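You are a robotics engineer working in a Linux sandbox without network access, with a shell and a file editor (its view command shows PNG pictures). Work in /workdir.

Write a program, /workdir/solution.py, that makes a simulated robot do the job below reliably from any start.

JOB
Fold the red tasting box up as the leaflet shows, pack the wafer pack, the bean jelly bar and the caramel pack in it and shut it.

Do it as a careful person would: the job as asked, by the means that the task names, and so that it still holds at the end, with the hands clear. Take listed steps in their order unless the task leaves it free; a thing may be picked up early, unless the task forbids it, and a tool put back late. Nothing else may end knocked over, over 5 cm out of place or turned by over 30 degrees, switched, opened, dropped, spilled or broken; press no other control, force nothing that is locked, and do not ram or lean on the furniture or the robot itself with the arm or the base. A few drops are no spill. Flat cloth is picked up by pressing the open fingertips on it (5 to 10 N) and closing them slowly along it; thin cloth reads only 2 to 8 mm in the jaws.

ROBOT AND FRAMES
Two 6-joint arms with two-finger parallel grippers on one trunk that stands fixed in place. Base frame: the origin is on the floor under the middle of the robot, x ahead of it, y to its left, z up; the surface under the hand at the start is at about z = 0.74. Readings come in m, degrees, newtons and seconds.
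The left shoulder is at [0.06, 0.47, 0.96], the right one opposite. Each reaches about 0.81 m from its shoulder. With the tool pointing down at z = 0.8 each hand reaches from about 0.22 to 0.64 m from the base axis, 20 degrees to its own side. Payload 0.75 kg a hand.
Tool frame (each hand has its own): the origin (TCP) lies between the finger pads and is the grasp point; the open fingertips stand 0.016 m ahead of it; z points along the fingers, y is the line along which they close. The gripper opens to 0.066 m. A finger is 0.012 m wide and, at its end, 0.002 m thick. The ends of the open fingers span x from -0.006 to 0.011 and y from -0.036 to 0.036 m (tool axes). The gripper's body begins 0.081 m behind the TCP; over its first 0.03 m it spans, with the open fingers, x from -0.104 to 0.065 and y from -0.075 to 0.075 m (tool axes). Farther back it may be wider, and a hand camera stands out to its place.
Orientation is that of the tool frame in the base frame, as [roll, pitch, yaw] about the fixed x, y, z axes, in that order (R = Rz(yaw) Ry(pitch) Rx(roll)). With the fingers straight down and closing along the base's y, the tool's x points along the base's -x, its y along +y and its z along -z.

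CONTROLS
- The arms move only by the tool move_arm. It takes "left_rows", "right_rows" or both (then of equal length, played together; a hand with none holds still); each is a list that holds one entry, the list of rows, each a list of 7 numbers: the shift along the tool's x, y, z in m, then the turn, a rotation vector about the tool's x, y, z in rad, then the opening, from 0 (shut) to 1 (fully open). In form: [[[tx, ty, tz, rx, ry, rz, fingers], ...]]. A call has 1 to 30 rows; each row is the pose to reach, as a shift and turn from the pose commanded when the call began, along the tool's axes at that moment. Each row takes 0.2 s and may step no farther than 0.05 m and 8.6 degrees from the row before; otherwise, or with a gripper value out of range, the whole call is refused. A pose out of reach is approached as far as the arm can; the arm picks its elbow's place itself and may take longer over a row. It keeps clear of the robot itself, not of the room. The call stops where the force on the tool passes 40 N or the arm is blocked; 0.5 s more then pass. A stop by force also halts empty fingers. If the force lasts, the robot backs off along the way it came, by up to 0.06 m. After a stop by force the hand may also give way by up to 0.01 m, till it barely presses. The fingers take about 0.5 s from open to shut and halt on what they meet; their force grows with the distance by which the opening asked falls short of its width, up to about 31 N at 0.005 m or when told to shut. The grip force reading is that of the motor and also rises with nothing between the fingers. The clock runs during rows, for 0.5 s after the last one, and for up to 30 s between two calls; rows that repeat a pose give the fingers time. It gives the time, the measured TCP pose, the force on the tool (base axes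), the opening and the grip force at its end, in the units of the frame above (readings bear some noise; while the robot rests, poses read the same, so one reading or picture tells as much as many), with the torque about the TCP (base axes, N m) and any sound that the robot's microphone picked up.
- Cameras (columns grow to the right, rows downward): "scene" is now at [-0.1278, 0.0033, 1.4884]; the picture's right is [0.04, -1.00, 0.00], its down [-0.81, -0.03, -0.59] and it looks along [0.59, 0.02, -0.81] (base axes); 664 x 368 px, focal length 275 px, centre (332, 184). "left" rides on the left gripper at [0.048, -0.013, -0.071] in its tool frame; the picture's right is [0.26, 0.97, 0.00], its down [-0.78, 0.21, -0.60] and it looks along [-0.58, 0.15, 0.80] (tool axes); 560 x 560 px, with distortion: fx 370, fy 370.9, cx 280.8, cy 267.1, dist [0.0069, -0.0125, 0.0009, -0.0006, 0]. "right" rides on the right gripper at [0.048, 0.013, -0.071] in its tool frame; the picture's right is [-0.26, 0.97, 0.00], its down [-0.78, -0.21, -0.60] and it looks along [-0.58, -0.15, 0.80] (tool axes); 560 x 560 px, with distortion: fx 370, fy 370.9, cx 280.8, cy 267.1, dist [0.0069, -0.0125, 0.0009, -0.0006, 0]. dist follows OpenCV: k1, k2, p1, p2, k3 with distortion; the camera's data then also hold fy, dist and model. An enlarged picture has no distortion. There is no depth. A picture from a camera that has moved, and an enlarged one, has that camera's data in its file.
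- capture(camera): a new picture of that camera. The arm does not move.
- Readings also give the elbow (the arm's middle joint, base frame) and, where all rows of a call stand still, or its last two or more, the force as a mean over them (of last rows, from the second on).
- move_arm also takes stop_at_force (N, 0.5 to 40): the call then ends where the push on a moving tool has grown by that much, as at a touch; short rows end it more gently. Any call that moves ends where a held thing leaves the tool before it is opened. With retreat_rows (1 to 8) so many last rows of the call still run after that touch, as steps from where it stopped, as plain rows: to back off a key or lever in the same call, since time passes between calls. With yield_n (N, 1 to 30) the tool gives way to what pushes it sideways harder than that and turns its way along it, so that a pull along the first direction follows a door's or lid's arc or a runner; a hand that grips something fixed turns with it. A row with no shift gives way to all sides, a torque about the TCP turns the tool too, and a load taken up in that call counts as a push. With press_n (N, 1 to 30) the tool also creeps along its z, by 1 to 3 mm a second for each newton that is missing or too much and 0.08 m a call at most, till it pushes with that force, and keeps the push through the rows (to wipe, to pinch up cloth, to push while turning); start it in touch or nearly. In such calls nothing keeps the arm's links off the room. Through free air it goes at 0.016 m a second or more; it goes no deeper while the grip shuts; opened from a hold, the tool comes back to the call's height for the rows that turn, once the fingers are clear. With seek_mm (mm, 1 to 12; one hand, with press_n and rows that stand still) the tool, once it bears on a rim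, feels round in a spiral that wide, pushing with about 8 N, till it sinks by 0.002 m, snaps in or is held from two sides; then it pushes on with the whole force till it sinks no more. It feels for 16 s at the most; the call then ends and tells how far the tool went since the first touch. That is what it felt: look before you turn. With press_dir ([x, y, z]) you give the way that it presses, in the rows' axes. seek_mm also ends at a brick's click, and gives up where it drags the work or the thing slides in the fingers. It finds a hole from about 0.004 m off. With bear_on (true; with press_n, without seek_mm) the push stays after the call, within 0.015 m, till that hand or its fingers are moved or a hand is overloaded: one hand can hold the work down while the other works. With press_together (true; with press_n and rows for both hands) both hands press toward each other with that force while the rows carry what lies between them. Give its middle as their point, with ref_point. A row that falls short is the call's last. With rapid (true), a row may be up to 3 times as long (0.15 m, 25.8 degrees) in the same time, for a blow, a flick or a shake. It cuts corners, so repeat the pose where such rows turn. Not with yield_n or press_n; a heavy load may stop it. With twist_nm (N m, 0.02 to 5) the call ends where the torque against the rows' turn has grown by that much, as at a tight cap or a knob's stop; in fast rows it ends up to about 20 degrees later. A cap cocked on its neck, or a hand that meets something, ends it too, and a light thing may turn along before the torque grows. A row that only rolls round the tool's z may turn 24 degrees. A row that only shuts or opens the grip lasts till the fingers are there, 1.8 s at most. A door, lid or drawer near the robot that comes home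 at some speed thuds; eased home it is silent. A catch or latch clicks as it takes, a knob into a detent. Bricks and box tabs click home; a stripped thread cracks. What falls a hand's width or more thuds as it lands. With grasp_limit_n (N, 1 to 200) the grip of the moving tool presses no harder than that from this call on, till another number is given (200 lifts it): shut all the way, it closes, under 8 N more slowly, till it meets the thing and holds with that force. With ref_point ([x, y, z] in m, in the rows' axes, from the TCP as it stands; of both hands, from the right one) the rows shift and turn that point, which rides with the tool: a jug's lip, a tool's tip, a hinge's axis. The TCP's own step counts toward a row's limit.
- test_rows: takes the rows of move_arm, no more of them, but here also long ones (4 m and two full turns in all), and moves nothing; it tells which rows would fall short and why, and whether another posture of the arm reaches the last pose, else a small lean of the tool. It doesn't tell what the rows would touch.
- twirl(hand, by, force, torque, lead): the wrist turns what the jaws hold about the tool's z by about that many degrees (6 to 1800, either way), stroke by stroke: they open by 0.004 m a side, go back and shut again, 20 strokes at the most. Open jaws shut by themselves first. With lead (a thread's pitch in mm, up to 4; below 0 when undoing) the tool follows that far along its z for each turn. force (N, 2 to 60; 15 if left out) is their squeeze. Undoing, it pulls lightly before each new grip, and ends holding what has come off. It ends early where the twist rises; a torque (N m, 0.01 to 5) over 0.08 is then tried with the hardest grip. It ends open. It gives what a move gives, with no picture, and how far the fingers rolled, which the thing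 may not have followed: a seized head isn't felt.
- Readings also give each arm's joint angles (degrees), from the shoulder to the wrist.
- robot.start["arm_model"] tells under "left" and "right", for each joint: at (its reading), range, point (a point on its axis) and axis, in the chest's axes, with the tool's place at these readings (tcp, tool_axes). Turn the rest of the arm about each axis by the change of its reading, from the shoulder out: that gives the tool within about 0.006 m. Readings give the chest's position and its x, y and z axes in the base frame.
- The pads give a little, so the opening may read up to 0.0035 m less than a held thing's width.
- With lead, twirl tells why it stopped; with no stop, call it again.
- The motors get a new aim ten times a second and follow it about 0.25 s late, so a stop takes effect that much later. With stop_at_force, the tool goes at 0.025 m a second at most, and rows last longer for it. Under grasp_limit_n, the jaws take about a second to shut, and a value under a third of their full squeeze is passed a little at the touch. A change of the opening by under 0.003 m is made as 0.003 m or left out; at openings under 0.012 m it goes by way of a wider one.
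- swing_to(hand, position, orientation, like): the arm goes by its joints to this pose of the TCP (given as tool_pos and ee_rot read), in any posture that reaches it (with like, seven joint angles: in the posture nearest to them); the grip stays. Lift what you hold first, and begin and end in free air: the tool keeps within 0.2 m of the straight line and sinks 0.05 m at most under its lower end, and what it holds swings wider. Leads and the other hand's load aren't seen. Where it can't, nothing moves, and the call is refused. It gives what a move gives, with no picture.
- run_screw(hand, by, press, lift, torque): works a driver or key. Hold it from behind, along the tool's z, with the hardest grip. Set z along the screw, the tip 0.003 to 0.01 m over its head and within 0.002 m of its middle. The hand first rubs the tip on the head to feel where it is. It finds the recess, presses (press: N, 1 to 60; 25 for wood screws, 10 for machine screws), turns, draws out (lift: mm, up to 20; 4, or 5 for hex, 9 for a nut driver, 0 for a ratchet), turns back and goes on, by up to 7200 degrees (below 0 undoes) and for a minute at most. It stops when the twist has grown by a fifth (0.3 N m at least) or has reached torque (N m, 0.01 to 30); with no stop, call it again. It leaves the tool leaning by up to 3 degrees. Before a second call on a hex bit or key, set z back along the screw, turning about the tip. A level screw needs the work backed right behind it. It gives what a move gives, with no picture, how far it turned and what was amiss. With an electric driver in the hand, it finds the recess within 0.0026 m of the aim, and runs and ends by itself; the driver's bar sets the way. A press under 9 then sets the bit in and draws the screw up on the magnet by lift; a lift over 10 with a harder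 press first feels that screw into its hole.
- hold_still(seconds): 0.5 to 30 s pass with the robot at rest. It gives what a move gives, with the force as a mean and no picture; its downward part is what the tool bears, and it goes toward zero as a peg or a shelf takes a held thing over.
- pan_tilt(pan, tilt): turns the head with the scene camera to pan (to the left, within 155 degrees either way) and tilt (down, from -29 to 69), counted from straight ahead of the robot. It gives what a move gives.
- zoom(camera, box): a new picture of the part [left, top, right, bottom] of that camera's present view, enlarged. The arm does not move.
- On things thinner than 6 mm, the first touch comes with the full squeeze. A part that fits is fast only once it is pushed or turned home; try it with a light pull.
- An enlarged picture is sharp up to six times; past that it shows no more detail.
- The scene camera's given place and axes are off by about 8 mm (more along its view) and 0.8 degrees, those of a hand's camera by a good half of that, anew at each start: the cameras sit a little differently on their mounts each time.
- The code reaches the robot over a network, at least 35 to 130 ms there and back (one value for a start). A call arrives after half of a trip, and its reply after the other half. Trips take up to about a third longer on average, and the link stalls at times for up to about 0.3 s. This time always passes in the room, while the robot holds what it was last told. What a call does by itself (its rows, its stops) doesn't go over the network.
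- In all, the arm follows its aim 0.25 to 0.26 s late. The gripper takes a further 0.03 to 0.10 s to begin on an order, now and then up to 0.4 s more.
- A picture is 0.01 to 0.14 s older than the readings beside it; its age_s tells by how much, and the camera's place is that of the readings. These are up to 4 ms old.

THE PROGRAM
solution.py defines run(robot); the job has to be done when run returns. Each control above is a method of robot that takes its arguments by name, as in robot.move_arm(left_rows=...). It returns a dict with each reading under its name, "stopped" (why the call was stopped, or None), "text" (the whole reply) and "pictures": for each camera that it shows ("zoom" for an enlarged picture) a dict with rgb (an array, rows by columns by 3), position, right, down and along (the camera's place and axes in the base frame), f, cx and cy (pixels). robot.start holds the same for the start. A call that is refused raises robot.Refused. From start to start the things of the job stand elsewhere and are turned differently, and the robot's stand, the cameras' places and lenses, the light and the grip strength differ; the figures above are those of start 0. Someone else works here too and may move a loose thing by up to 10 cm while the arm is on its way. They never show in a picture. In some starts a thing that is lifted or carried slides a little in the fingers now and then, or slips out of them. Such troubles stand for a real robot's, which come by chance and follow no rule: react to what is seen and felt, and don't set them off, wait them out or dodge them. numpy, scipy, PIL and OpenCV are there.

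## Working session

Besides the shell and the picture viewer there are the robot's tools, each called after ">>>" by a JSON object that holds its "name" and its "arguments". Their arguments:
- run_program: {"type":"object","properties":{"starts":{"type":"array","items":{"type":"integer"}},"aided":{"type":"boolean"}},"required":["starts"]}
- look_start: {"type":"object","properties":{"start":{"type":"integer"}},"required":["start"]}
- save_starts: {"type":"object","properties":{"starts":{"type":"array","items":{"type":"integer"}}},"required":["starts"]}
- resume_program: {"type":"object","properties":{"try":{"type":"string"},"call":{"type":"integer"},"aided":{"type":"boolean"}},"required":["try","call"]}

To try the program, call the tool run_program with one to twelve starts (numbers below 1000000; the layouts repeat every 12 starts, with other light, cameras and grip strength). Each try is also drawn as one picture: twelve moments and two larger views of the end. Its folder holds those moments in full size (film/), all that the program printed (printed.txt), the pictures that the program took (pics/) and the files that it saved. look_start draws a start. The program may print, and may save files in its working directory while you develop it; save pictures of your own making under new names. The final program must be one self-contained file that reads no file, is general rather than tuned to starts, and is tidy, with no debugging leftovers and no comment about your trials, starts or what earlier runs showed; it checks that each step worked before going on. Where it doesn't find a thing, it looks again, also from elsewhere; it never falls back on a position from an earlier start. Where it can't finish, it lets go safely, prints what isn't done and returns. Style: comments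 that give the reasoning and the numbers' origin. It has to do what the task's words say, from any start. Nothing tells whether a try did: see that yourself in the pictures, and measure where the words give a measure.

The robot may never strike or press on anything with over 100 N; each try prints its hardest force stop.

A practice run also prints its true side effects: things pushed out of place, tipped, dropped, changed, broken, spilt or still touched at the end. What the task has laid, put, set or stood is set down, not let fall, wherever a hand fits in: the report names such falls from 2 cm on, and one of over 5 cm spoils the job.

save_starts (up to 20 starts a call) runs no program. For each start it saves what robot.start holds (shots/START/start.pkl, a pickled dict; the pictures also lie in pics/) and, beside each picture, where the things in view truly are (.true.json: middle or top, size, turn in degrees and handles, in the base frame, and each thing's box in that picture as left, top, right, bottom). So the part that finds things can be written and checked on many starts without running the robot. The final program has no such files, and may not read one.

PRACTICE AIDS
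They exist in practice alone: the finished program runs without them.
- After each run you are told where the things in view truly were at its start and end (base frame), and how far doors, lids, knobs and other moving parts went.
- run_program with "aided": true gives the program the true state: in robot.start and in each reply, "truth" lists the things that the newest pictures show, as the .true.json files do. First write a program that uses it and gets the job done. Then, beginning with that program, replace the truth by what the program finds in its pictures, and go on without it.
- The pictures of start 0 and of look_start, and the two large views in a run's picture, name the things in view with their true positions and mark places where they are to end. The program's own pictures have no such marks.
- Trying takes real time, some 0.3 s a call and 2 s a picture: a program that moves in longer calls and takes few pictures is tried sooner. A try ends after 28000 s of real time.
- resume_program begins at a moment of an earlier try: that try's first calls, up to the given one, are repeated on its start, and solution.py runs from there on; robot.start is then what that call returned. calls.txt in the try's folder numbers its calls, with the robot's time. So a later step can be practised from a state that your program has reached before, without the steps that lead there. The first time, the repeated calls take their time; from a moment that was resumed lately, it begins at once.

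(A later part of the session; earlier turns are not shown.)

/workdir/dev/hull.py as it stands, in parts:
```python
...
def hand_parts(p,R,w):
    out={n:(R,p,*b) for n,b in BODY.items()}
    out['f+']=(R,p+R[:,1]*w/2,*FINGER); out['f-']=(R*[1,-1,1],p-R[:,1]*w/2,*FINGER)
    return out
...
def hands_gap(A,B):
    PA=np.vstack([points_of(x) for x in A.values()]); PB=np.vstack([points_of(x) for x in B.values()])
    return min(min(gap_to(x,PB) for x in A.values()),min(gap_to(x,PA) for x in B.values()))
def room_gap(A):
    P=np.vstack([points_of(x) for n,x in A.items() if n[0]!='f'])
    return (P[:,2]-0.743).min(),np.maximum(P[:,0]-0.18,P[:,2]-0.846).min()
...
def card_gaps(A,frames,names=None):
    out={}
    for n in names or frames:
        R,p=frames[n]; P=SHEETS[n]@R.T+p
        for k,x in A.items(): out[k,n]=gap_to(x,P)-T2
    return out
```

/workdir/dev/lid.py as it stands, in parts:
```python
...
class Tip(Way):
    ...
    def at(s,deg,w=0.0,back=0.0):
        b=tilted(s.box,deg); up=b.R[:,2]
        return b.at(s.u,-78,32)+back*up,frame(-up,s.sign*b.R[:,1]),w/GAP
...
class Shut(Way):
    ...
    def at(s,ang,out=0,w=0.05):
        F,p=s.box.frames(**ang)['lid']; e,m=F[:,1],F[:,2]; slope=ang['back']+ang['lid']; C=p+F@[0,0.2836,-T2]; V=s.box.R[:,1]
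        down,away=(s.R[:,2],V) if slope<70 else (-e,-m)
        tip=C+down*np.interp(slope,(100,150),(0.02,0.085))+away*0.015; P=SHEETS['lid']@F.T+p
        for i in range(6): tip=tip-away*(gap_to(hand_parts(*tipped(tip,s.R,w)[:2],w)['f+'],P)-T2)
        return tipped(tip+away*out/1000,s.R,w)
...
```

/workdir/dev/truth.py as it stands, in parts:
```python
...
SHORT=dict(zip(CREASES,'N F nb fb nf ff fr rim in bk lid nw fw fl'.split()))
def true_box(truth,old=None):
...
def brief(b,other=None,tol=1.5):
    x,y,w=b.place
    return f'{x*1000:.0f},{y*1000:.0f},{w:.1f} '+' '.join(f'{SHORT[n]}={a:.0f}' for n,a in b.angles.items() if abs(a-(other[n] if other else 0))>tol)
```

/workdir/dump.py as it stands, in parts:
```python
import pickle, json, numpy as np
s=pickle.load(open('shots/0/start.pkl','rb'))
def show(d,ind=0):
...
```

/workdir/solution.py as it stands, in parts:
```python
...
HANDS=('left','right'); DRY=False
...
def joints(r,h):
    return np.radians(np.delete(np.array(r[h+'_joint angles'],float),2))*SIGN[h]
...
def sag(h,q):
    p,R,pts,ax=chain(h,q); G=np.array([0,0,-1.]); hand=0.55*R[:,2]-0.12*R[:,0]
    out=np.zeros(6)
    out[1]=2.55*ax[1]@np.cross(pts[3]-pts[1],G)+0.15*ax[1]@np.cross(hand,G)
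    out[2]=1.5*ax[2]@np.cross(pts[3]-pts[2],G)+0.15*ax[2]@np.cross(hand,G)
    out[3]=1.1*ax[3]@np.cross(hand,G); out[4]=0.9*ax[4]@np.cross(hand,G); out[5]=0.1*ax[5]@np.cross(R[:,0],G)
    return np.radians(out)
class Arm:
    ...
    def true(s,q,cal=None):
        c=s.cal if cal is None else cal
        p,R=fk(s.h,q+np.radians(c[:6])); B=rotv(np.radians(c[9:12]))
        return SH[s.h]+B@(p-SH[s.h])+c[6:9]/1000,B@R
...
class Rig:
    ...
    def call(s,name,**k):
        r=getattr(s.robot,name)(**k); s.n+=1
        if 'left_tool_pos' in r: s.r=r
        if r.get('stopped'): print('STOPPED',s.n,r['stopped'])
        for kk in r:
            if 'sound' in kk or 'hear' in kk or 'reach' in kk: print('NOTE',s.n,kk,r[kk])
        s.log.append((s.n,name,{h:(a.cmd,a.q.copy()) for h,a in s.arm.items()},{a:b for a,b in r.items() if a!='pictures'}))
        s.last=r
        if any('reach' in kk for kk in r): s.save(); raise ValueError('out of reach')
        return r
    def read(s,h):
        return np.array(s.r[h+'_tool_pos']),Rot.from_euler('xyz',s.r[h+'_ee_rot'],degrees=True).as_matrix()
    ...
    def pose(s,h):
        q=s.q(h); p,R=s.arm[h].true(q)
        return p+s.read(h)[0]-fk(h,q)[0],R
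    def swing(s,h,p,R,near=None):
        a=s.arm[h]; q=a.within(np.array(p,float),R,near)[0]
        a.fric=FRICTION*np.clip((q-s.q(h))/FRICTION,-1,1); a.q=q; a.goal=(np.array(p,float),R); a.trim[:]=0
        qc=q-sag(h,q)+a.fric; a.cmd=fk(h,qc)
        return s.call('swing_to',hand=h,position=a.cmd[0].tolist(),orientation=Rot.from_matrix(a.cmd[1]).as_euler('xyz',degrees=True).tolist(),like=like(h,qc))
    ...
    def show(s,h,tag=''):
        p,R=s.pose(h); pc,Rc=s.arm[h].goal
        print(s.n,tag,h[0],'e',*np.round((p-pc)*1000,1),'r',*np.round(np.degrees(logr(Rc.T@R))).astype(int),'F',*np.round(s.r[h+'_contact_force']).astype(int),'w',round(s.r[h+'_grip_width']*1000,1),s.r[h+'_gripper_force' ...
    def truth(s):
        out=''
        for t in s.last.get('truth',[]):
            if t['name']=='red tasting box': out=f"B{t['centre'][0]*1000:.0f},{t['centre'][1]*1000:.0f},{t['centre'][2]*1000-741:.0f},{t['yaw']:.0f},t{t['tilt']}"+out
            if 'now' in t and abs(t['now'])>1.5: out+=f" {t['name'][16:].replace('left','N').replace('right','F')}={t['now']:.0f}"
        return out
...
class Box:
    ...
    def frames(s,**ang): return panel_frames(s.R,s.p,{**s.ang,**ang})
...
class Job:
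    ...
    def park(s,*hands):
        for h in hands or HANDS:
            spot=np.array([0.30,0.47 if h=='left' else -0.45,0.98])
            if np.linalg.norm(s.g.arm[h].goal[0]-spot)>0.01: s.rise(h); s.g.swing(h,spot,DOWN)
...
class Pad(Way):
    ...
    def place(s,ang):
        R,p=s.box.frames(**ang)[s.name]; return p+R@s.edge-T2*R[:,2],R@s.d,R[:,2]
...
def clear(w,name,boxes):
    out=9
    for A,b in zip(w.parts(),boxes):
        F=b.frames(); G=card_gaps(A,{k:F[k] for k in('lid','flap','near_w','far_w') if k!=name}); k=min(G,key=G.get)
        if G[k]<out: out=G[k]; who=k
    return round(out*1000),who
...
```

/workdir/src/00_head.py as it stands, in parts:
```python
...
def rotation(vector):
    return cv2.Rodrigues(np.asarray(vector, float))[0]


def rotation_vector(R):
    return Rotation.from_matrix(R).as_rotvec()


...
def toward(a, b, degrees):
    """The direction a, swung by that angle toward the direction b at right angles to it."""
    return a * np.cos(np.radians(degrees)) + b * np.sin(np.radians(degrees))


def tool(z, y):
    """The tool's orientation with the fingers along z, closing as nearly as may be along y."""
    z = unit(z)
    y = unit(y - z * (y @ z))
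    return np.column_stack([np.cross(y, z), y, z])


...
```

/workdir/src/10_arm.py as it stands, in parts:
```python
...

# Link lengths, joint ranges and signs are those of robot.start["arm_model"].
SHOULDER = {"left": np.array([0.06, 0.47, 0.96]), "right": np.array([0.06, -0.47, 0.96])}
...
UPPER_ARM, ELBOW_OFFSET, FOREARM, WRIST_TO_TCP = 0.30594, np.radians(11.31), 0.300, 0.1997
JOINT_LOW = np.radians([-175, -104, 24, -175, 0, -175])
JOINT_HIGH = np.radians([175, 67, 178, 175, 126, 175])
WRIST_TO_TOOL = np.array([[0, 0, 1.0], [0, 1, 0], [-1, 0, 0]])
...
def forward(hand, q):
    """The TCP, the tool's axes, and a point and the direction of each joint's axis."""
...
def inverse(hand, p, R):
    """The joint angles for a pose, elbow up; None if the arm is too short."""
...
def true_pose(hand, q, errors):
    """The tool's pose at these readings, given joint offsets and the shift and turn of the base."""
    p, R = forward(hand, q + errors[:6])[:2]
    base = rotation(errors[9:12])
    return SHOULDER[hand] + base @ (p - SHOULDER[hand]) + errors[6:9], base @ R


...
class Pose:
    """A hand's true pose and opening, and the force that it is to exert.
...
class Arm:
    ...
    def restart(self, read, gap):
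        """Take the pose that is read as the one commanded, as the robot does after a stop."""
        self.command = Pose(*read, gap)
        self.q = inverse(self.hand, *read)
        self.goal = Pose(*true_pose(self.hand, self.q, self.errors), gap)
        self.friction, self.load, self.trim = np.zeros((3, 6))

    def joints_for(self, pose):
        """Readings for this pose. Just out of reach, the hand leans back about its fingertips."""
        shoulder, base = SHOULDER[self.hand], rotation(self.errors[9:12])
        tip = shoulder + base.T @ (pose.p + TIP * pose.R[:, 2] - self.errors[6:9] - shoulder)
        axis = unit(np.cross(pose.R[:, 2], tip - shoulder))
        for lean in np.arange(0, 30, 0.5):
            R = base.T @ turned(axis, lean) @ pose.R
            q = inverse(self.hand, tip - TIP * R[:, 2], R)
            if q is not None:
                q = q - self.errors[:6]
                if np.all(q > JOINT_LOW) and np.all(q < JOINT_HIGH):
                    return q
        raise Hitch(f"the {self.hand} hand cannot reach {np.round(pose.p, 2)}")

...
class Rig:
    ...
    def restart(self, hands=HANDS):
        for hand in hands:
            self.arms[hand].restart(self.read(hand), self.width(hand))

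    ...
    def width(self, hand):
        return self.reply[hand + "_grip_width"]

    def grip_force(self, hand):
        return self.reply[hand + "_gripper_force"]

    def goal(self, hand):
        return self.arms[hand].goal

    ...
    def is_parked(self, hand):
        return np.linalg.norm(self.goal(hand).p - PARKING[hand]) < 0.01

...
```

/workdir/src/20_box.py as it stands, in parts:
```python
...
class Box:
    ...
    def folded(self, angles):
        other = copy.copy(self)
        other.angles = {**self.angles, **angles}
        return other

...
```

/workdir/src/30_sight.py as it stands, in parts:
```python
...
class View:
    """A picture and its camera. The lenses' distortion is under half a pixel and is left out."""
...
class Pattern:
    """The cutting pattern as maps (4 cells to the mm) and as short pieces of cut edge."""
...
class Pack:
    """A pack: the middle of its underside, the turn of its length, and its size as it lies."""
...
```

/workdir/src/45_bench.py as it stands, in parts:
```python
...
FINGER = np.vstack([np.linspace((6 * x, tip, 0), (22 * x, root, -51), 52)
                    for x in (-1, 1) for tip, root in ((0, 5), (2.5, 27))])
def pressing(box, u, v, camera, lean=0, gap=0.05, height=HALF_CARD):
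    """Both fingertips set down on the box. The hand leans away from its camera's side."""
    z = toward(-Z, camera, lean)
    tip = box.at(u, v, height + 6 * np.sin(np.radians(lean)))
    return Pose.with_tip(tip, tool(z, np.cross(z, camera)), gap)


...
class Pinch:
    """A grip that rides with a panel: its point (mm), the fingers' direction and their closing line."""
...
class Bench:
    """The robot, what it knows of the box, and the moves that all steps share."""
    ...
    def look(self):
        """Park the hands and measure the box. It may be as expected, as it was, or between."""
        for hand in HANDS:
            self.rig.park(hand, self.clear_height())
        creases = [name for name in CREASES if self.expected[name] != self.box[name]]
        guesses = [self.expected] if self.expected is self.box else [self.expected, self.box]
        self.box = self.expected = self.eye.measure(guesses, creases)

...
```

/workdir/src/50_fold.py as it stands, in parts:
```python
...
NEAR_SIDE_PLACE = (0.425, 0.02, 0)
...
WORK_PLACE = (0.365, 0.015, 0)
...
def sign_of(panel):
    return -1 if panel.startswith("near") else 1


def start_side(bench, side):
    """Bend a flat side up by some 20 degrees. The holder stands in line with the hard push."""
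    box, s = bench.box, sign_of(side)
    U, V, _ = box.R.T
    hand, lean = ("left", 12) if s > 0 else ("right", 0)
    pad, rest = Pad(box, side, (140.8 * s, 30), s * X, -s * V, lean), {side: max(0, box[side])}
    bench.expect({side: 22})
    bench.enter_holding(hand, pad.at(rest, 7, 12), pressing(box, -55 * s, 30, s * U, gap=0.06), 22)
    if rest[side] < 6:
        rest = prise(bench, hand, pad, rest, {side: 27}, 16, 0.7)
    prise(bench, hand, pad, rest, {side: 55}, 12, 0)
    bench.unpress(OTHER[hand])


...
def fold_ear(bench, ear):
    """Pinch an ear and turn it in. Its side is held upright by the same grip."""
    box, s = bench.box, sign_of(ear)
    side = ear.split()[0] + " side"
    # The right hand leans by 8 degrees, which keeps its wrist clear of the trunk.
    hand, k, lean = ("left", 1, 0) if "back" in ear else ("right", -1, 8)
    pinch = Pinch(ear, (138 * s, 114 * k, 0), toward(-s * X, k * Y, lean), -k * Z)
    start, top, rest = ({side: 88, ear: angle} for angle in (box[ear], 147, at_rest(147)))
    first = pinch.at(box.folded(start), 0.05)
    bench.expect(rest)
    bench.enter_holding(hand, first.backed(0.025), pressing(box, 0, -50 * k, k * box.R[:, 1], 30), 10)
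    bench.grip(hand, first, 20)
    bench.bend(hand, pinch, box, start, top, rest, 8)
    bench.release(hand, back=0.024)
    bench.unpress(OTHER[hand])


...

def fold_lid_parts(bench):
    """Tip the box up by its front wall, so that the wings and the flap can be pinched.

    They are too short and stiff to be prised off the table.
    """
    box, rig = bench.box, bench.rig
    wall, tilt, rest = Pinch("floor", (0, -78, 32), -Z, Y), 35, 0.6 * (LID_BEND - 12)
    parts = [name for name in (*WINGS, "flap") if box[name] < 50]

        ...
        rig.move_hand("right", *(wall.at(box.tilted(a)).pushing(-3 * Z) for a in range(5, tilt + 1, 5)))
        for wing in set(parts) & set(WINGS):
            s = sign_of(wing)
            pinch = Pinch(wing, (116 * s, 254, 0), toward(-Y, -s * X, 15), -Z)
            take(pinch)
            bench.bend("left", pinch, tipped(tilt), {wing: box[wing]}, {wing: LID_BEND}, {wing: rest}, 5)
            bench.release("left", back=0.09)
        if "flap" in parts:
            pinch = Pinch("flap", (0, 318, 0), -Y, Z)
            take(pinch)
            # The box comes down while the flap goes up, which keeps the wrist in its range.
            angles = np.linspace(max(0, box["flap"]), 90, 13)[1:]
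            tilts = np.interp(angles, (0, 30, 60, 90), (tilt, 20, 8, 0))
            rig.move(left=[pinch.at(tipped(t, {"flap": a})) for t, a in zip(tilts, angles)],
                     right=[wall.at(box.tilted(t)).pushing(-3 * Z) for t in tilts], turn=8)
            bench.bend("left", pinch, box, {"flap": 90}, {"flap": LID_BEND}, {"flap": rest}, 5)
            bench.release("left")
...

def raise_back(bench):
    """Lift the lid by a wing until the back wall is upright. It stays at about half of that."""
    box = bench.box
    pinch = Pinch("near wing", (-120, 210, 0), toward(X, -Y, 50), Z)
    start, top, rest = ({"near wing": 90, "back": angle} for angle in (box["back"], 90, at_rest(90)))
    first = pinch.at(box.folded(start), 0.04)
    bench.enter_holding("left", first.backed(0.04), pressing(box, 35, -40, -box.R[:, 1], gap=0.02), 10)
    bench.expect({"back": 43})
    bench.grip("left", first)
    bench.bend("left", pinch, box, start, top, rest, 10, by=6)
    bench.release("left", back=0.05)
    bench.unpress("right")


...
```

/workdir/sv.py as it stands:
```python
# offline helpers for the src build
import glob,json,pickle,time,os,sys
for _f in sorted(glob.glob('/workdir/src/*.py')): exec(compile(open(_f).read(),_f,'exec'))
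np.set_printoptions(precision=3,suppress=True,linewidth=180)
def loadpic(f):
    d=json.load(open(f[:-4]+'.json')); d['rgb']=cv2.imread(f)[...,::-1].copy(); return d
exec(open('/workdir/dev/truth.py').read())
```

```bash
cd /workdir; python3 - <<'EOF'
p='/workdir/src/50_fold.py'; s=open(p).read()
s=s.replace('Pinch("flap", (0, 318, 0), -Y, Z)','Pinch("flap", (0, 318, 0), -Y, -Z)')
open(p,'w').write(s)
p='/workdir/src/45_bench.py'; s=open(p).read()
s=s.replace('height + 6 * np.sin(np.radians(lean))','height + 6 * np.sin(np.radians(abs(lean)))')
open(p,'w').write(s)
EOF
cat > dev/spy.py <<'EOF'
# ---- development logging (not part of the final program)
import pickle,sys,time
class SPY: n=0; truth={}; box=None; lines=[]; marks={}; notes=[]; moved=[]; log=[]
def _absorb(r):
    T=r.get('truth')
    if not T: return
    old=SPY.box; SPY.box=true_box(T,SPY.box)
    for t in T:
        if t['name'] in PACKS or t['name']=='red tasting box': SPY.truth[t['name']]=t
def _packs():
    return ' '.join(f"{n[:2]}{t['centre'][0]*1000:.0f},{t['centre'][1]*1000:.0f},{t['centre'][2]*1000-740:.0f},{t['yaw']:.0f}"+(f"t{t['tilt']}" if t.get('tilt',0)>3 else '') for n,t in SPY.truth.items() if n in PACKS)
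def note(*a):
    s=' '.join(map(str,a)); SPY.lines.append('## '+s); print(s)
_call=Rig.call
def _spied(rig,control,**k):
    f=sys._getframe(1); names=[]
    while f and f.f_code.co_name not in('attempt','run'):
        if f.f_code.co_name not in('move','move_hand','call','_spied'): names.append(f.f_code.co_name)
        f=f.f_back
    try: r=_call(rig,control,**k)
    finally: SPY.n+=1
    old,oldp=SPY.box,_packs(); _absorb(r); s=f"{SPY.n} {'<'.join(names[:2])}"
    for h in HANDS:
        if h+'_rows' in k or k.get('hand')==h:
            a=rig.arms[h]; p,R=true_pose(h,rig.joints(h),a.errors); e=np.round((p-a.goal.p)*1000).astype(int)
            s+=f" {h[0].upper()} e{e[0]},{e[1]},{e[2]} w{rig.width(h)*1000:.1f} g{rig.grip_force(h):.1f} F{np.linalg.norm(rig.reply[h+'_contact_force']):.0f}"
    if SPY.box:
        if old: s+=' | '+brief(SPY.box,old,0.7)
        if _packs()!=oldp: s+=' | '+_packs()
    for key in('stopped','heard'):
        if r.get(key): s+=f' {key}: {r[key]}'
    for key in r:
        if 'reach' in key: s+=f' {key}: {r[key]}'
    SPY.lines.append(s); SPY.log.append((SPY.n,control,{h:a.goal.__dict__ for h,a in rig.arms.items()},{a:b for a,b in r.items() if a not in('pictures','text')}))
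    return r
Rig.call=_spied
_look=Bench.look
def _looked(b):
    old=b.box; t=time.process_time(); _look(b); t=time.process_time()-t; s=f'{SPY.n} {getattr(b,"last","")}>{brief(b.box,old,4)}'
    if SPY.box:
        e=b.box.place-SPY.box.place; bad=[f'{SHORT[n]}{b.box[n]-SPY.box[n]:+.0f}' for n in CREASES if abs(b.box[n]-SPY.box[n])>3.5]
        if np.hypot(*e[:2])>0.002 or abs(e[2])>0.7: bad.append(f'{e[0]*1000:+.1f},{e[1]*1000:+.1f},{e[2]:+.1f}')
        if bad: s+=' ERR '+' '.join(bad)
    note(s); SPY.lines.append(f'cpu {t:.0f}')
    SPY.marks[SPY.n]=dict(place=b.box.place.tolist(),angles={k:float(v) for k,v in b.box.angles.items()},errors={h:a.errors.tolist() for h,a in b.rig.arms.items()},eye=b.eye.error.tolist(),clicks=b.rig.clicks)
Bench.look=_looked
_attempt=Bench.attempt
def _attempted(b,step,*a):
    b.last=step.__name__[:10]; SPY.lines.append(f'== {step.__name__} {a}'); _attempt(b,step,*a)
Bench.attempt=_attempted
RESUME=None; ONLY=None
_set_up=set_up
def set_up(rig):
    _absorb(rig.robot.start)
    if not RESUME: return _set_up(rig)
    SPY.n=RESUME['n']; rig.clicks=RESUME['clicks']
    for h in HANDS: rig.arms[h].errors=np.array(RESUME['errors'][h])
    rig.restart()
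    for h in HANDS: rig.swing(h,Pose(PARKING[h]+0.005*Z,tool(-Z,Y),0))
    eye=Eye.__new__(Eye); eye.rig,eye.pattern,eye.error=rig,Pattern(),np.array(RESUME['eye']); eye.whole=View(rig.call('capture',camera='scene')['pictures']['scene'])
    b=Bench(rig,eye,Box(*RESUME['place'],RESUME['angles'])); b.look(); return b
_run=run
def run(robot):
    if ONLY:
        for i,k in enumerate(list(STAGES)):
            if not ONLY[0]<=i<=ONLY[1]: del STAGES[k]
    try: _run(robot)
    finally:
        open('log.txt','w').write('\n'.join(SPY.lines)); pickle.dump(SPY.marks,open('marks.pkl','wb')); pickle.dump(SPY.log,open('log.pkl','wb'))
EOF
cat > mk2 <<'EOF'
#!/usr/bin/env python3
"""mk2 final | mk2 [stages=a-b] [resume=RUN:CALL] [extra.py ...]"""
import sys,glob,pickle,py_compile
a=sys.argv[1:]; src=''.join(open(f).read() for f in sorted(glob.glob('/workdir/src/*.py')))
if a!=['final']:
    src+=''.join(open('/workdir/dev/'+f).read() for f in ['truth.py','spy.py'])
    for x in a:
        if x.startswith('stages='): src+=f"ONLY={tuple(map(int,x[7:].split('-')))}\n"
        elif x.startswith('resume='):
            run,n=x[7:].split(':'); M=pickle.load(open(glob.glob(f'/workdir/runs/{run}*')[0]+'/marks.pkl','rb'))
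            src+=f"RESUME={dict(M[int(n)],n=int(n))}\n"
        else: src+=open('/workdir/dev/'+x).read()
open('/workdir/solution.py','w').write(src); py_compile.compile('/workdir/solution.py',doraise=True); print(src.count('\n'),'lines')
EOF
chmod +x mk2
cat > dry2.py <<'EOF'
# kinematic dry run of src with clearance check: python3 dry2.py [START] [dx dy dyaw]
exec(open('/workdir/sv.py').read())
T2=0.0015; _F=FINGER; exec(open('/workdir/dev/hull.py').read().replace('FINGER','HFINGER'))
start=int(sys.argv[1]) if len(sys.argv)>1 else 5; off=np.array([*map(float,sys.argv[2:5])] or [0,0,0])*[MM,MM,1]
THINGS=json.load(open(f'/workdir/shots/{start}/pics/000_scene.true.json'))['things']
class Mock:
    class Refused(Exception): pass
    def __init__(s):
        s.start=pickle.load(open(f'/workdir/shots/{start}/start.pkl','rb')); s.r=dict(s.start); s.cmd={}; s.q={}; s.calls=0; s.rows=0
    def put(s,h,p,R,g=None,jump=True):
        q=inverse(h,p,R); assert q is not None,(h,p)
        if jump and np.abs(q-s.q[h]).max()>0.4: BAD.setdefault('JUMP '+h,(np.degrees(s.q[h]).round(),np.degrees(q).round()))
        s.cmd[h]=(p,R); s.q[h]=q; Q.setdefault(h,[]).append(np.degrees(q)); p,R=forward(h,q+sag(h,q))[:2]
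        s.r[h+'_tool_pos']=list(p); s.r[h+'_ee_rot']=list(Rotation.from_matrix(R).as_euler('xyz',degrees=True))
        if g is not None: s.r[h+'_grip_width']=max(g*0.066,HELD[0]); s.r[h+'_gripper_force']=5
    def out(s): s.calls+=1; s.r['stopped']=None; s.r['heard']='click'; return dict(s.r)
    def swing_to(s,hand,position,orientation,like):
        s.put(hand,np.array(position),Rotation.from_euler('xyz',orientation,degrees=True).as_matrix(),jump=False); return s.out()
    def move_arm(s,**k):
        for h in HANDS:
            if h+'_rows' in k:
                p0,R0=s.cmd[h]; last=np.zeros(3); lr=np.eye(3); assert len(k[h+'_rows'][0])<=30; s.rows+=len(k[h+'_rows'][0])
                for r in k[h+'_rows'][0]:
                    r=np.array(r); M=rotation(r[3:6])
                    assert np.linalg.norm(r[:3]-last)<=0.05,'step'; assert np.degrees(np.linalg.norm(rotation_vector(lr.T@M)))<=8.6,'turn'
                    last,lr=r[:3],M; s.put(h,p0+R0@r[:3],R0@M,r[6])
        return s.out()
    def __getattr__(s,n): return lambda **k: s.out()
BAD={}; Q={}; HELD=[0.002]; DONE=set()
class FakeEye:
    box_view=pack_view=None
    def measure(s,guesses,creases):
        g=guesses[0]
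        for pl in(NEAR_SIDE_PLACE,WORK_PLACE):
            if np.allclose(g.place,pl): return Box(*(g.place+off),g.angles)
        return g
    def has_moved(s,*a): return False
    def find_pack(s,name,*a):
        t=[t for t in THINGS if t['name']==name][0]; DONE.add(name); HELD[0]=PACKS[name][0][1]*MM
        return Pack(np.array([*t['centre'][:2],TABLE]),t['yaw'],np.array(PACKS[name][0])*MM)
def is_packed(b,name): return name in DONE
def set_up(rig):
    global B
    for h in HANDS: rig.park(h)
    B=Bench(rig,FakeEye(),true_box(THINGS)); return B
_aim=Arm.aim
def aim(a,pose):
    q=_aim(a,pose); R=forward(a.hand,a.q)[1]; lean=np.degrees(np.linalg.norm(rotation_vector(R.T@pose.R)))
    if lean>0.7: BAD['lean '+a.hand[0]]=max(BAD.get('lean '+a.hand[0],0),round(lean))
    if 'B' in globals() and a.hand==LAST[0]:
        A={h:hand_parts(*forward(h,x.q)[:2],max(x.goal.gap,0.004)) for h,x in B.rig.arms.items()}
        v={'hands':hands_gap(*A.values())}
        for h in HANDS:
            if B.rig.is_parked(h): continue
            v['table '+h[0]],v['plate '+h[0]]=room_gap(A[h])
            F={k:f for k,f in B.box.frames().items() if f[0][2,2]<0.97 and abs(B.box.angles.get(k,0)-B.expected.angles.get(k,0))<5}
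            if STEP[0] not in('fold_lid_parts','shut','raise_back'):
                for (part,n),g in card_gaps(A[h],F).items(): v[f'{h[0]}.{part[:1] if part[0]=="f" else part}:{SHORT[n]}']=min(g+0.003,v.get(f'{h[0]}.{part[:1]}:{SHORT[n]}',1))
        for kk,x in v.items():
            if x<(0.015 if kk=='hands' else 0.006): BAD[kk]=min(BAD.get(kk,99),round(x*1000))
    return q
LAST=[None]; STEP=['']
Arm.aim=aim
_plan=Rig.plan
def plan(r,paths,*a): LAST[0]=list(paths)[-1]; return _plan(r,paths,*a)
Rig.plan=plan
_att=Bench.attempt
def att(b,step,*a):
    BAD.clear(); Q.clear(); HELD[0]=0.002; STEP[0]=step.__name__; _att(b,step,*a)
    lim=' '.join(f'{h[0]}J{j+1}={x:.0f}' for h in Q for j in range(6) for x in(np.min(Q[h],0)[j],np.max(Q[h],0)[j]) if min(x-np.degrees(JOINT_LOW[j]),np.degrees(JOINT_HIGH[j])-x)<(12 if j>2 else -1))
    print(step.__name__,*a,BAD,lim)
Bench.attempt=att
m=Mock(); run(m); print('calls',m.calls,'rows',m.rows)
EOF
time python3 dry2.py 5
```

```text
shift (0.425, 0.02, 0) {} 
start_side near side {'lean r': 2, 'hands': 7} lJ2=68
fold_side near side {} 
shift (0.365, 0.015, 0) {'l.f:N': -2} 
start_side far side {'hands': 6} 
fold_side far side {} 
fold_ear near back ear {'hands': 11, 'l.f:N': 5} 
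fold_ear far back ear {'l.f:F': 5} 
fold_ear near front ear {'l.f:nb': -8, 'l.f:fb': -8, 'r.f:N': 2} 
fold_ear far front ear {'l.f:nb': -8, 'l.f:fb': -8, 'r.f:F': 2} 
raise_front {} 
roll_front {} 
fold_lid_parts {} 
overbend_wing near wing {} 
overbend_wing far wing {} 
raise_back {'hands': 11, 'JUMP left': (array([-35.,  10., 139., -74.,  28., 122.]), array([-39.,   8., 136., -54.,  26.,  98.]))} lJ5=117 lJ6=169
put_in wafer pack {'r.f:N': 5} 
put_in bean jelly bar {} 
put_in caramel pack {'l.f:F': 6} 
shut {} 
The box is folded, packed and shut.
calls 306 rows 1576
real	0m4.904s
user	0m4.968s
sys	0m0.064s
```

```bash
cd /workdir; cat > /tmp/rb.py <<'EOF'
exec(open('/workdir/sv.py').read())
T2=0.0015; exec(open('/workdir/dev/hull.py').read().replace('FINGER','HFINGER'))
box=Box(*WORK_PLACE).folded({'near wing':92,'far wing':92,'flap':70,'near side':89,'far side':89,'front':90,'rim':81,'inner':98,**{e:88 for e in CREASES if 'ear' in e[5:]}})
for wing in WINGS:
  s=sign_of(wing)
  for v in (210,240):
   for t in (30,40,50,60,70):
    for sg in (1,-1):
      P=Pinch(wing,(120*s,v,0),toward(-s*X,-Y,t),sg*Z); Q=[];g=[];hg=[]
      H=pressing(box,-35*s,-40,-Y,gap=0.02); HB=hand_parts(H.p,H.R,0.02)
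      for a in range(0,91,10):
        p=P.at(box.folded({wing:90,'back':a})); q=inverse('left',p.p,p.R)
        if q is None: break
        Q.append(np.degrees(q)); A=hand_parts(p.p,p.R,0.004); g.append(min(room_gap(A))); hg.append(hands_gap(A,HB))
      else:
        Q=np.array(Q); m=np.minimum(Q.min(0)-np.degrees(JOINT_LOW),np.degrees(JOINT_HIGH)-Q.max(0))
        if m.min()>0 and np.abs(np.diff(Q,axis=0)).max()<60: print(wing,v,t,sg,m.round(),'jump',np.abs(np.diff(Q,axis=0)).max().round(),'room',round(min(g)*1000),'hands',round(min(hg)*1000))
EOF
python3 /tmp/rb.py
```

```text
near wing 210 50 1 [107.  11.  20.  69.  10.   6.] jump 39.0 room 22 hands 11
near wing 210 50 -1 [107.  11.  20.  69.  10.  18.] jump 39.0 room 2 hands 11
near wing 210 60 -1 [108.  20.  34.  68.  23.  18.] jump 38.0 room -23 hands 11
near wing 210 70 -1 [110.  25.  33.  69.  29.  18.] jump 38.0 room -47 hands 11
near wing 240 50 1 [107.  12.  18.  75.   5.   4.] jump 38.0 room 22 hands 11
near wing 240 50 -1 [107.  12.  18.  75.   5.  19.] jump 38.0 room 2 hands 11
near wing 240 60 -1 [108.  21.  31.  74.  19.  19.] jump 37.0 room -23 hands 11
near wing 240 70 -1 [110.  25.  32.  76.  32.  19.] jump 36.0 room -47 hands 11
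```

```bash
cd /workdir; python3 - <<'EOF'
import pickle
m=pickle.load(open('shots/0/start.pkl','rb'))['arm_model']['left']
print([j['range'] for j in m['joints']] if 'joints' in m else m)
p='/workdir/src/50_fold.py'; s=open(p).read()
s=s.replace('pressing(box, -55 * s, 30, s * U, gap=0.06), 22)','pressing(box, -60 * s, 30, s * U, gap=0.06), 22)')
s=s.replace('{side: 27}, 16, 0.7)','{side: 27}, 16, 0.5)')
s=s.replace('''    # The right hand leans by 8 degrees, which keeps its wrist clear of the trunk.
    hand, k, lean = ("left", 1, 0) if "back" in ear else ("right", -1, 8)
''','''    if "back" in ear:
        hand, k, lean, holder = "left", 1, 0, pressing(box, 0, -60, box.R[:, 1], 33, 0.04)
    else:
        # The lean keeps the right wrist clear of the trunk; the holder has the back ears behind it.
        hand, k, lean, holder = "right", -1, 8, pressing(box, 0, 42, -box.R[:, 1], 18, 0.03)
''')
s=s.replace('pressing(box, 0, -50 * k, k * box.R[:, 1], 30), 10)','holder, 10)')
s=s.replace('pressing(box, 35, -40, -box.R[:, 1], gap=0.02)','pressing(box, 42, -42, -box.R[:, 1], gap=0.02)')
open(p,'w').write(s)
p='/workdir/src/10_arm.py'; s=open(p).read()
s=s.replace('[-175, -104, 24, -175, 0, -175]','[-178, -104, 24, -178, 0, -178]').replace('[175, 67, 178, 175, 126, 175]','[178, 67, 178, 178, 126, 178]')
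open(p,'w').write(s)
EOF
python3 dry2.py 7; for o in "8 8 2" "-8 -8 -2" "8 -8 -2" "-8 8 2"; do echo "-- $o"; python3 dry2.py 8 $o | grep -v '{} $' | cut -c1-150 | grep -v JUMP; done
```

```text
{'at': [43.16, 18.36, 0.0, 81.32, 0.02, 81.63, 42.89], 'range': [[-175.0, 175.0], [-104.0, 70.0], [0.0, 0.0], [2.0, 178.0], [-175.0, 175.0], [-105.0, 126.0], [-175.0, 175.0]], 'point': [[0.06, 0.47, -0.048], [0.06, 0.47, 0.0], [0.06, 0.47, 0.0], [0.1701, 0.3667, 0.266], [0.314, 0.2319, 0.2324], [0.3859, 0.1644, 0.2156], [0.3841, 0.166, 0.1109]], 'axis': [[0.0, 0.0, -1.0], [0.684, 0.7295, 0.0], [0.0, 0.0, 0.0], [0.684, 0.7295, 0.0], [-0.7191, 0.6743, 0.168], [0.684, 0.7295, -0.0003], [0.0168, -0.0152, 0.9997]], 'slides': [False, False, False, False, False, False, False], 'tcp': [0.3826, 0.1675, 0.0159], 'tool_axes': [[-0.9999, 0.0036, 0.016], [0.0039, 0.9999, 0.0152], [-0.016, 0.0152, -0.9998]]}
shift (0.425, 0.02, 0) {} 
start_side near side {'lean l': 2} lJ2=68
fold_side near side {} 
shift (0.365, 0.015, 0) {'l.f:N': -2} 
start_side far side {} 
fold_side far side {} 
fold_ear near back ear {'hands': 11, 'l.f:N': 5} 
fold_ear far back ear {'l.f:F': 5} 
fold_ear near front ear {'r.f:N': 2, 'hands': 9} 
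fold_ear far front ear {'r.f:F': 2} 
raise_front {} 
roll_front {} 
fold_lid_parts {} 
overbend_wing near wing {} 
overbend_wing far wing {} 
raise_back {'JUMP left': (array([-35.,  10., 139., -74.,  28., 122.]), array([-39.,   8., 136., -54.,  26.,  98.]))} lJ5=117 lJ6=169
put_in wafer pack {'lean r': 5, 'r.camera:nf': 2, 'r.camera:fr': 2, 'r.camera:rim': 2, 'r.f:rim': 1, 'r.f:in': 1, 'r.camera:in': 6, 'r.f:N': -2} rJ5=9
put_in bean jelly bar {} 
put_in caramel pack {'l.f:F': 6} 
shut {} 
The box is folded, packed and shut.
calls 306 rows 1581
-- 8 8 2
shift (0.425, 0.02, 0) {'lean r': 1} 
start_side near side {'lean l': 1, 'lean r': 1} lJ2=68
shift (0.365, 0.015, 0) {'l.f:N': -1} 
fold_ear near back ear {'hands': 11, 'l.f:N': 5} 
fold_ear far back ear {'l.f:F': 5} 
fold_ear near front ear {'r.f:N': 2, 'hands': 9} 
fold_ear far front ear {'r.f:F': 2} 
put_in wafer pack {'r.f:N': 6} 
put_in bean jelly bar {'lean r': 1} 
put_in caramel pack {'l.f:F': 6} 
The box is folded, packed and shut.
calls 306 rows 1585
-- -8 -8 -2
shift (0.425, 0.02, 0) {'lean r': 1} 
start_side near side {'lean l': 2} lJ2=70
shift (0.365, 0.015, 0) {'l.f:N': -1} 
start_side far side {'lean l': 1} 
fold_ear near back ear {'hands': 11, 'l.f:N': 5} 
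fold_ear far back ear {'l.f:F': 5} 
fold_ear near front ear {'r.f:N': 2, 'hands': 9} 
fold_ear far front ear {'r.f:F': 2} 
put_in wafer pack {'r.f:N': 6} 
put_in caramel pack {'l.f:F': 6} 
The box is folded, packed and shut.
calls 306 rows 1583
-- 8 -8 -2
shift (0.425, 0.02, 0) {'lean r': 1} 
start_side near side {'lean l': 5, 'hands': 13} lJ2=70
shift (0.365, 0.015, 0) {'l.f:N': -1} 
shift (0.365, 0.015, 0) {'l.f:N': -2} 
shift (0.365, 0.015, 0) {'l.f:N': -2} 
shift (0.365, 0.015, 0) {'l.f:N': -2} 
start_side far side {'lean l': 4} 
shift (0.365, 0.015, 0) {'l.f:N': -2} 
shift (0.365, 0.015, 0) {'l.f:N': -2} 
shift (0.365, 0.015, 0) {'l.f:N': -2} 
shift (0.365, 0.015, 0) {'l.f:N': -2} 
fold_side far side {'lean l': 2} 
shift (0.365, 0.015, 0) {'l.f:N': -2} 
shift (0.365, 0.015, 0) {'l.f:N': -2} 
shift (0.365, 0.015, 0) {'l.f:N': -2} 
shift (0.365, 0.015, 0) {'l.f:N': -2} 
fold_ear near back ear {'hands': 11, 'l.f:N': 5} 
shift (0.365, 0.015, 0) {'l.f:N': -3} 
shift (0.365, 0.015, 0) {'l.f:N': -3} 
shift (0.365, 0.015, 0) {'l.f:N': -3} 
shift (0.365, 0.015, 0) {'l.f:N': -3} 
fold_ear far back ear {'l.f:F': 5} 
shift (0.365, 0.015, 0) {'l.f:N': -3} 
shift (0.365, 0.015, 0) {'l.f:N': -3} 
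shift (0.365, 0.015, 0) {'l.f:N': -3} 
shift (0.365, 0.015, 0) {'l.f:N': -3} 
fold_ear near front ear {'r.f:N': 2, 'hands': 9} 
shift (0.365, 0.015, 0) {'l.f:N': -3} 
shift (0.365, 0.015, 0) {'l.f:N': -3} 
shift (0.365, 0.015, 0) {'l.f:N': -3} 
shift (0.365, 0.015, 0) {'l.f:N': -3} 
fold_ear far front ear {'r.f:F': 2} 
shift (0.365, 0.015, 0) {'l.f:N': -3} 
shift (0.365, 0.015, 0) {'l.f:N': -3} 
shift (0.365, 0.015, 0) {'l.f:N': -3} 
shift (0.365, 0.015, 0) {'l.f:N': -3} 
shift (0.365, 0.015, 0) {'l.f:N': -3} 
shift (0.365, 0.015, 0) {'l.f:N': -3} 
shift (0.365, 0.015, 0) {'l.f:N': -3} 
shift (0.365, 0.015, 0) {'l.f:N': -3} 
shift (0.365, 0.015, 0) {'l.f:N': -3} 
shift (0.365, 0.015, 0) {'l.f:N': -3} 
shift (0.365, 0.015, 0) {'l.f:N': -3} 
shift (0.365, 0.015, 0) {'l.f:N': -3} 
shift (0.365, 0.015, 0) {'l.f:N': -3} 
shift (0.365, 0.015, 0) {'l.f:N': -3} 
shift (0.365, 0.015, 0) {'l.f:N': -3} 
shift (0.365, 0.015, 0) {'l.f:N': -3} 
shift (0.365, 0.015, 0) {'l.f:N': -3} 
shift (0.365, 0.015, 0) {'l.f:N': -3} 
shift (0.365, 0.015, 0) {'l.f:N': -3} 
shift (0.365, 0.015, 0) {'l.f:N': -3} 
shift (0.365, 0.015, 0) {'l.f:N': -3} 
shift (0.365, 0.015, 0) {'l.f:N': -3} 
shift (0.365, 0.015, 0) {'l.f:N': -3} 
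shift (0.365, 0.015, 0) {'l.f:N': -3} 
raise_back {} lJ5=118
shift (0.365, 0.015, 0) {'l.f:N': -3} 
shift (0.365, 0.015, 0) {'l.f:N': -3} 
shift (0.365, 0.015, 0) {'l.f:N': -3} 
shift (0.365, 0.015, 0) {'l.f:N': -3} 
put_in wafer pack {'r.f:N': 6} 
shift (0.365, 0.015, 0) {'l.f:N': -3} 
shift (0.365, 0.015, 0) {'l.f:N': -3} 
shift (0.365, 0.015, 0) {'l.f:N': -3} 
shift (0.365, 0.015, 0) {'l.f:N': -3} 
shift (0.365, 0.015, 0) {'l.f:N': -3} 
shift (0.365, 0.015, 0) {'l.f:N': -3} 
shift (0.365, 0.015, 0) {'l.f:N': -3} 
shift (0.365, 0.015, 0) {'l.f:N': -3} 
put_in caramel pack {'l.f:F': 6} 
shift (0.365, 0.015, 0) {'l.f:N': -3} 
shift (0.365, 0.015, 0) {'l.f:N': -3} 
shift (0.365, 0.015, 0) {'l.f:N': -3} 
shift (0.365, 0.015, 0) {'l.f:N': -3} 
The box is folded, packed and shut.
calls 929 rows 2957
-- -8 8 2
shift (0.425, 0.02, 0) {'lean r': 1} 
shift (0.365, 0.015, 0) {'l.f:N': -1} 
shift (0.365, 0.015, 0) {'l.f:N': -2} 
shift (0.365, 0.015, 0) {'l.f:N': -2} 
shift (0.365, 0.015, 0) {'l.f:N': -2} 
shift (0.365, 0.015, 0) {'l.f:N': -2} 
shift (0.365, 0.015, 0) {'l.f:N': -2} 
shift (0.365, 0.015, 0) {'l.f:N': -2} 
shift (0.365, 0.015, 0) {'l.f:N': -2} 
shift (0.365, 0.015, 0) {'l.f:N': -2} 
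shift (0.365, 0.015, 0) {'l.f:N': -2} 
shift (0.365, 0.015, 0) {'l.f:N': -2} 
shift (0.365, 0.015, 0) {'l.f:N': -2} 
fold_ear near back ear {'hands': 11, 'l.f:N': 5} 
shift (0.365, 0.015, 0) {'l.f:N': -3} 
shift (0.365, 0.015, 0) {'l.f:N': -3} 
shift (0.365, 0.015, 0) {'l.f:N': -3} 
shift (0.365, 0.015, 0) {'l.f:N': -3} 
fold_ear far back ear {'l.f:F': 5} 
shift (0.365, 0.015, 0) {'l.f:N': -3} 
shift (0.365, 0.015, 0) {'l.f:N': -3} 
shift (0.365, 0.015, 0) {'l.f:N': -3} 
shift (0.365, 0.015, 0) {'l.f:N': -3} 
fold_ear near front ear {'r.f:N': 2, 'hands': 9} 
shift (0.365, 0.015, 0) {'l.f:N': -3} 
shift (0.365, 0.015, 0) {'l.f:N': -3} 
shift (0.365, 0.015, 0) {'l.f:N': -3} 
shift (0.365, 0.015, 0) {'l.f:N': -3} 
fold_ear far front ear {'r.f:F': 2} 
shift (0.365, 0.015, 0) {'l.f:N': -3} 
shift (0.365, 0.015, 0) {'l.f:N': -3} 
shift (0.365, 0.015, 0) {'l.f:N': -3} 
shift (0.365, 0.015, 0) {'l.f:N': -3} 
shift (0.365, 0.015, 0) {'l.f:N': -3} 
shift (0.365, 0.015, 0) {'l.f:N': -3} 
shift (0.365, 0.015, 0) {'l.f:N': -3} 
shift (0.365, 0.015, 0) {'l.f:N': -3} 
shift (0.365, 0.015, 0) {'l.f:N': -3} 
shift (0.365, 0.015, 0) {'l.f:N': -3} 
shift (0.365, 0.015, 0) {'l.f:N': -3} 
shift (0.365, 0.015, 0) {'l.f:N': -3} 
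shift (0.365, 0.015, 0) {'l.f:N': -3} 
shift (0.365, 0.015, 0) {'l.f:N': -3} 
shift (0.365, 0.015, 0) {'l.f:N': -3} 
shift (0.365, 0.015, 0) {'l.f:N': -3} 
overbend_wing near wing {'plate l': 3} 
shift (0.365, 0.015, 0) {'l.f:N': -3} 
shift (0.365, 0.015, 0) {'l.f:N': -3} 
shift (0.365, 0.015, 0) {'l.f:N': -3} 
shift (0.365, 0.015, 0) {'l.f:N': -3} 
shift (0.365, 0.015, 0) {'l.f:N': -3} 
shift (0.365, 0.015, 0) {'l.f:N': -3} 
shift (0.365, 0.015, 0) {'l.f:N': -3} 
shift (0.365, 0.015, 0) {'l.f:N': -3} 
shift (0.365, 0.015, 0) {'l.f:N': -3} 
shift (0.365, 0.015, 0) {'l.f:N': -3} 
shift (0.365, 0.015, 0) {'l.f:N': -3} 
shift (0.365, 0.015, 0) {'l.f:N': -3} 
put_in wafer pack {'r.f:N': 6} 
shift (0.365, 0.015, 0) {'l.f:N': -3} 
shift (0.365, 0.015, 0) {'l.f:N': -3} 
shift (0.365, 0.015, 0) {'l.f:N': -3} 
shift (0.365, 0.015, 0) {'l.f:N': -3} 
shift (0.365, 0.015, 0) {'l.f:N': -3} 
shift (0.365, 0.015, 0) {'l.f:N': -3} 
shift (0.365, 0.015, 0) {'l.f:N': -3} 
shift (0.365, 0.015, 0) {'l.f:N': -3} 
put_in caramel pack {'l.f:F': 6} 
shift (0.365, 0.015, 0) {'l.f:N': -3} 
shift (0.365, 0.015, 0) {'l.f:N': -3} 
shift (0.365, 0.015, 0) {'l.f:N': -3} 
shift (0.365, 0.015, 0) {'l.f:N': -3} 
The box is folded, packed and shut.
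calls 929 rows 2958
```

```bash
cd /workdir; python3 - <<'EOF'
p='/workdir/src/10_arm.py'; s=open(p).read()
s=s.replace('[-178, -104, 24, -178, 0, -178]','[-175, -104, 24, -175, 0, -175]').replace('[178, 67, 178, 178, 126, 178]','[175, 67, 178, 175, 126, 175]')
s=s.replace('''                q = q - self.errors[:6]
''','''                q = q - self.errors[:6]
                # At the end of its range the hand's roll may fall a few degrees short.
                q[5] = np.clip(q[5], JOINT_LOW[5] + 0.01, JOINT_HIGH[5] - 0.01)
''')
open(p,'w').write(s)
p='/workdir/src/50_fold.py'; s=open(p).read()
s=s.replace('pressing(box, 0, 42, -box.R[:, 1], 18, 0.03)','pressing(box, 0, 48, -box.R[:, 1], 20, 0.02)')
open(p,'w').write(s)
EOF
python3 dry2.py 5 | grep ear; ./mk2
```

```text
start_side near side {'lean l': 2} lJ2=68
fold_side near side {} 
fold_ear near back ear {'hands': 11, 'l.f:N': 5} 
fold_ear far back ear {'l.f:F': 5} 
fold_ear near front ear {'l.f:nb': 5, 'l.f:fb': 5, 'r.f:N': 2} 
fold_ear far front ear {'l.f:nb': 5, 'l.f:fb': 5, 'r.f:F': 2} 
overbend_wing near wing {} 
1731 lines
```

>>> {"name": "run_program", "arguments": {"starts": [5], "aided": true}}

```text
start 5: the program ran to its end; ended at 382 s after 248 calls; force stops 5, the hardest at 40 N; side effects: none; picture: runs/052_start5/film.png
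truly, at the start (base frame, m): red tasting box middle [0.399, 0.015, 0.741], turned -6.0 degrees; wafer pack middle [0.604, -0.246, 0.75], turned 32.0 degrees; red tasting box inside top [0.399, 0.017, 0.743], turned -6.0 degrees; bean jelly bar middle [0.367, -0.227, 0.75], turned -24.0 degrees; caramel pack middle [0.348, 0.454, 0.749], turned -6.0 degrees; red tasting box inner wall middle [0.383, -0.146, 0.741], turned to 0.0 degrees (shut 90.0, open 0.0); red tasting box wall top middle [0.385, -0.118, 0.741], turned to -0.0 degrees (shut 90.0, open 0.0); red tasting box front wall middle [0.388, -0.091, 0.741], turned to -0.0 degrees (shut 90.0, open 0.0); red tasting box left front ear middle [0.273, -0.08, 0.741], turned to -0.0 degrees (shut 90.0, open 0.0); red tasting box right front ear middle [0.504, -0.104, 0.741], turned to -0.0 degrees (shut 90.0, open 0.0); red tasting box left back ear middle [0.295, 0.132, 0.741], turned to 0.0 degrees (shut 90.0, open 0.0); red tasting box back wall middle [0.41, 0.121, 0.741], turned to -0.0 degrees (shut 90.0, open 0.0); red tasting box left lid wing middle [0.316, 0.235, 0.741], turned to 0.0 degrees (shut 90.0, open 0.0); red tasting box lid middle [0.421, 0.221, 0.741], turned to 0.0 degrees (shut 90.0, open 0.0); red tasting box left side middle [0.284, 0.027, 0.741], turned to 0.0 degrees (shut 90.0, open 0.0); red tasting box right side middle [0.515, 0.003, 0.741], turned to 0.0 degrees (shut 90.0, open 0.0)
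truly, at the end (base frame, m): red tasting box middle [0.429, 0.02, 0.741], turned -2.0 degrees; wafer pack middle [0.604, -0.246, 0.75], turned 32.0 degrees; red tasting box inside top [0.429, 0.022, 0.743], turned -2.0 degrees; bean jelly bar middle [0.367, -0.227, 0.75], turned -24.0 degrees; caramel pack middle [0.348, 0.454, 0.749], turned -6.0 degrees; short divider middle [0.307, -0.47, 0.762], turned -90.0 degrees; short divider middle [0.343, -0.47, 0.762], turned -90.0 degrees; short divider middle [0.379, -0.47, 0.762], turned -90.0 degrees; short divider stand middle [0.343, -0.47, 0.748], turned -90.0 degrees; clear cover middle [0.52, -0.47, 0.775], turned -90.0 degrees; red tasting box lid flap middle [0.439, 0.324, 0.742], turned to 0.1 degrees (shut 90.0, open 0.0); red tasting box left lid wing middle [0.33, 0.234, 0.742], turned to 0.2 degrees (shut 90.0, open 0.0); red tasting box lid middle [0.436, 0.228, 0.742], turned to -0.0 degrees (shut 90.0, open 0.0); long divider middle [0.317, -0.76, 0.762], turned -90.0 degrees; long divider middle [0.353, -0.76, 0.762], turned -90.0 degrees; long divider stand middle [0.335, -0.76, 0.748], turned -90.0 degrees
truly, parts that move: red tasting box inner wall turns from 90 (shut) to 0 (open) degrees: 0 at the start, 0 to 0.3 on the way, 0.1 at the end; red tasting box wall top turns from 90 (shut) to 0 (open) degrees: -0 at the start, -0.2 to -0 on the way, -0 at the end; red tasting box front wall turns from 90 (shut) to 0 (open) degrees: -0 at the start, -0.1 to 0.3 on the way, 0.3 at the end; red tasting box left front ear turns from 90 (shut) to 0 (open) degrees: -0 at the start, -0 to 0.1 on the way, 0.1 at the end; red tasting box right front ear turns from 90 (shut) to 0 (open) degrees: -0 at the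 start, -0 to 0.1 on the way, 0.1 at the end; red tasting box left back ear turns from 90 (shut) to 0 (open) degrees: 0 at the start, 0 to 0.1 on the way, 0.1 at the end; red tasting box back wall turns from 90 (shut) to 0 (open) degrees: -0 at the start, -0 to 0.4 on the way, 0 at the end; red tasting box left lid wing turns from 90 (shut) to 0 (open) degrees: 0 at the start, 0 to 0.2 on the way, 0.2 at the end
103 >402,21,-5.5  ERR +2.6,+6.1,+0.4
113 shift>427,21,-1.4  ERR +3.3,+6.3,+0.5
start_side: stopped in row 4 (right hand): the force on the tool passed its limit at 40 N (the readings are from after the stop); the commanded pose is now the measured one; looking again
130 start_side>427,22,-1.4  ERR +2.6,+6.2,+0.3
start_side: stopped in row 4 (right hand): the force on the tool passed its limit at 40 N (the readings are from after the stop); the commanded pose is now the measured one; looking again
147 start_side>429,23,-1.7  ERR +1.9,+6.2,+0.1
start_side: stopped in row 4 (right hand): the force on the tool passed its limit at 40 N (the readings are from after the stop); the commanded pose is now the measured one; looking again
164 start_side>432,25,-1.9  ERR +2.3,+6.5,+0.3
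174 shift>427,21,-1.1  ERR +3.1,+6.5,+0.4
start_side: stopped in row 2 (left hand): the arm was blocked (hand on something outside); the commanded pose is now the measured one; looking again
188 start_side>428,23,-1.1  ERR +3.1,+6.2,+0.4
start_side: stopped in row 3 (right hand): the force on the tool passed its limit at 40 N (the readings are from after the stop); the commanded pose is now the measured one; looking again
205 start_side>430,23,-1.2  ERR +2.1,+6.3,+0.2
start_side: stopped in row 4 (right hand): the force on the tool passed its limit at 40 N (the readings are from after the stop); the commanded pose is now the measured one; looking again
222 start_side>431,26,-1.4  ERR +2.8,+6.4,+0.4
start_side: stopped in row 6 (left hand): the arm was blocked (hand on something outside); the commanded pose is now the measured one; looking again
235 start_side>431,26,-1.4  ERR +2.1,+6.1,+0.2
start_side: stopped in row 6 (left hand): the arm was blocked (hand on something outside); the commanded pose is now the measured one; looking again
248 start_side>432,27,-1.5  ERR +2.3,+6.2,+0.2
Stopped: lifting the near side has not worked. Not done: sides, ears, front wall, lid and back wall, packing, shutting.
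```

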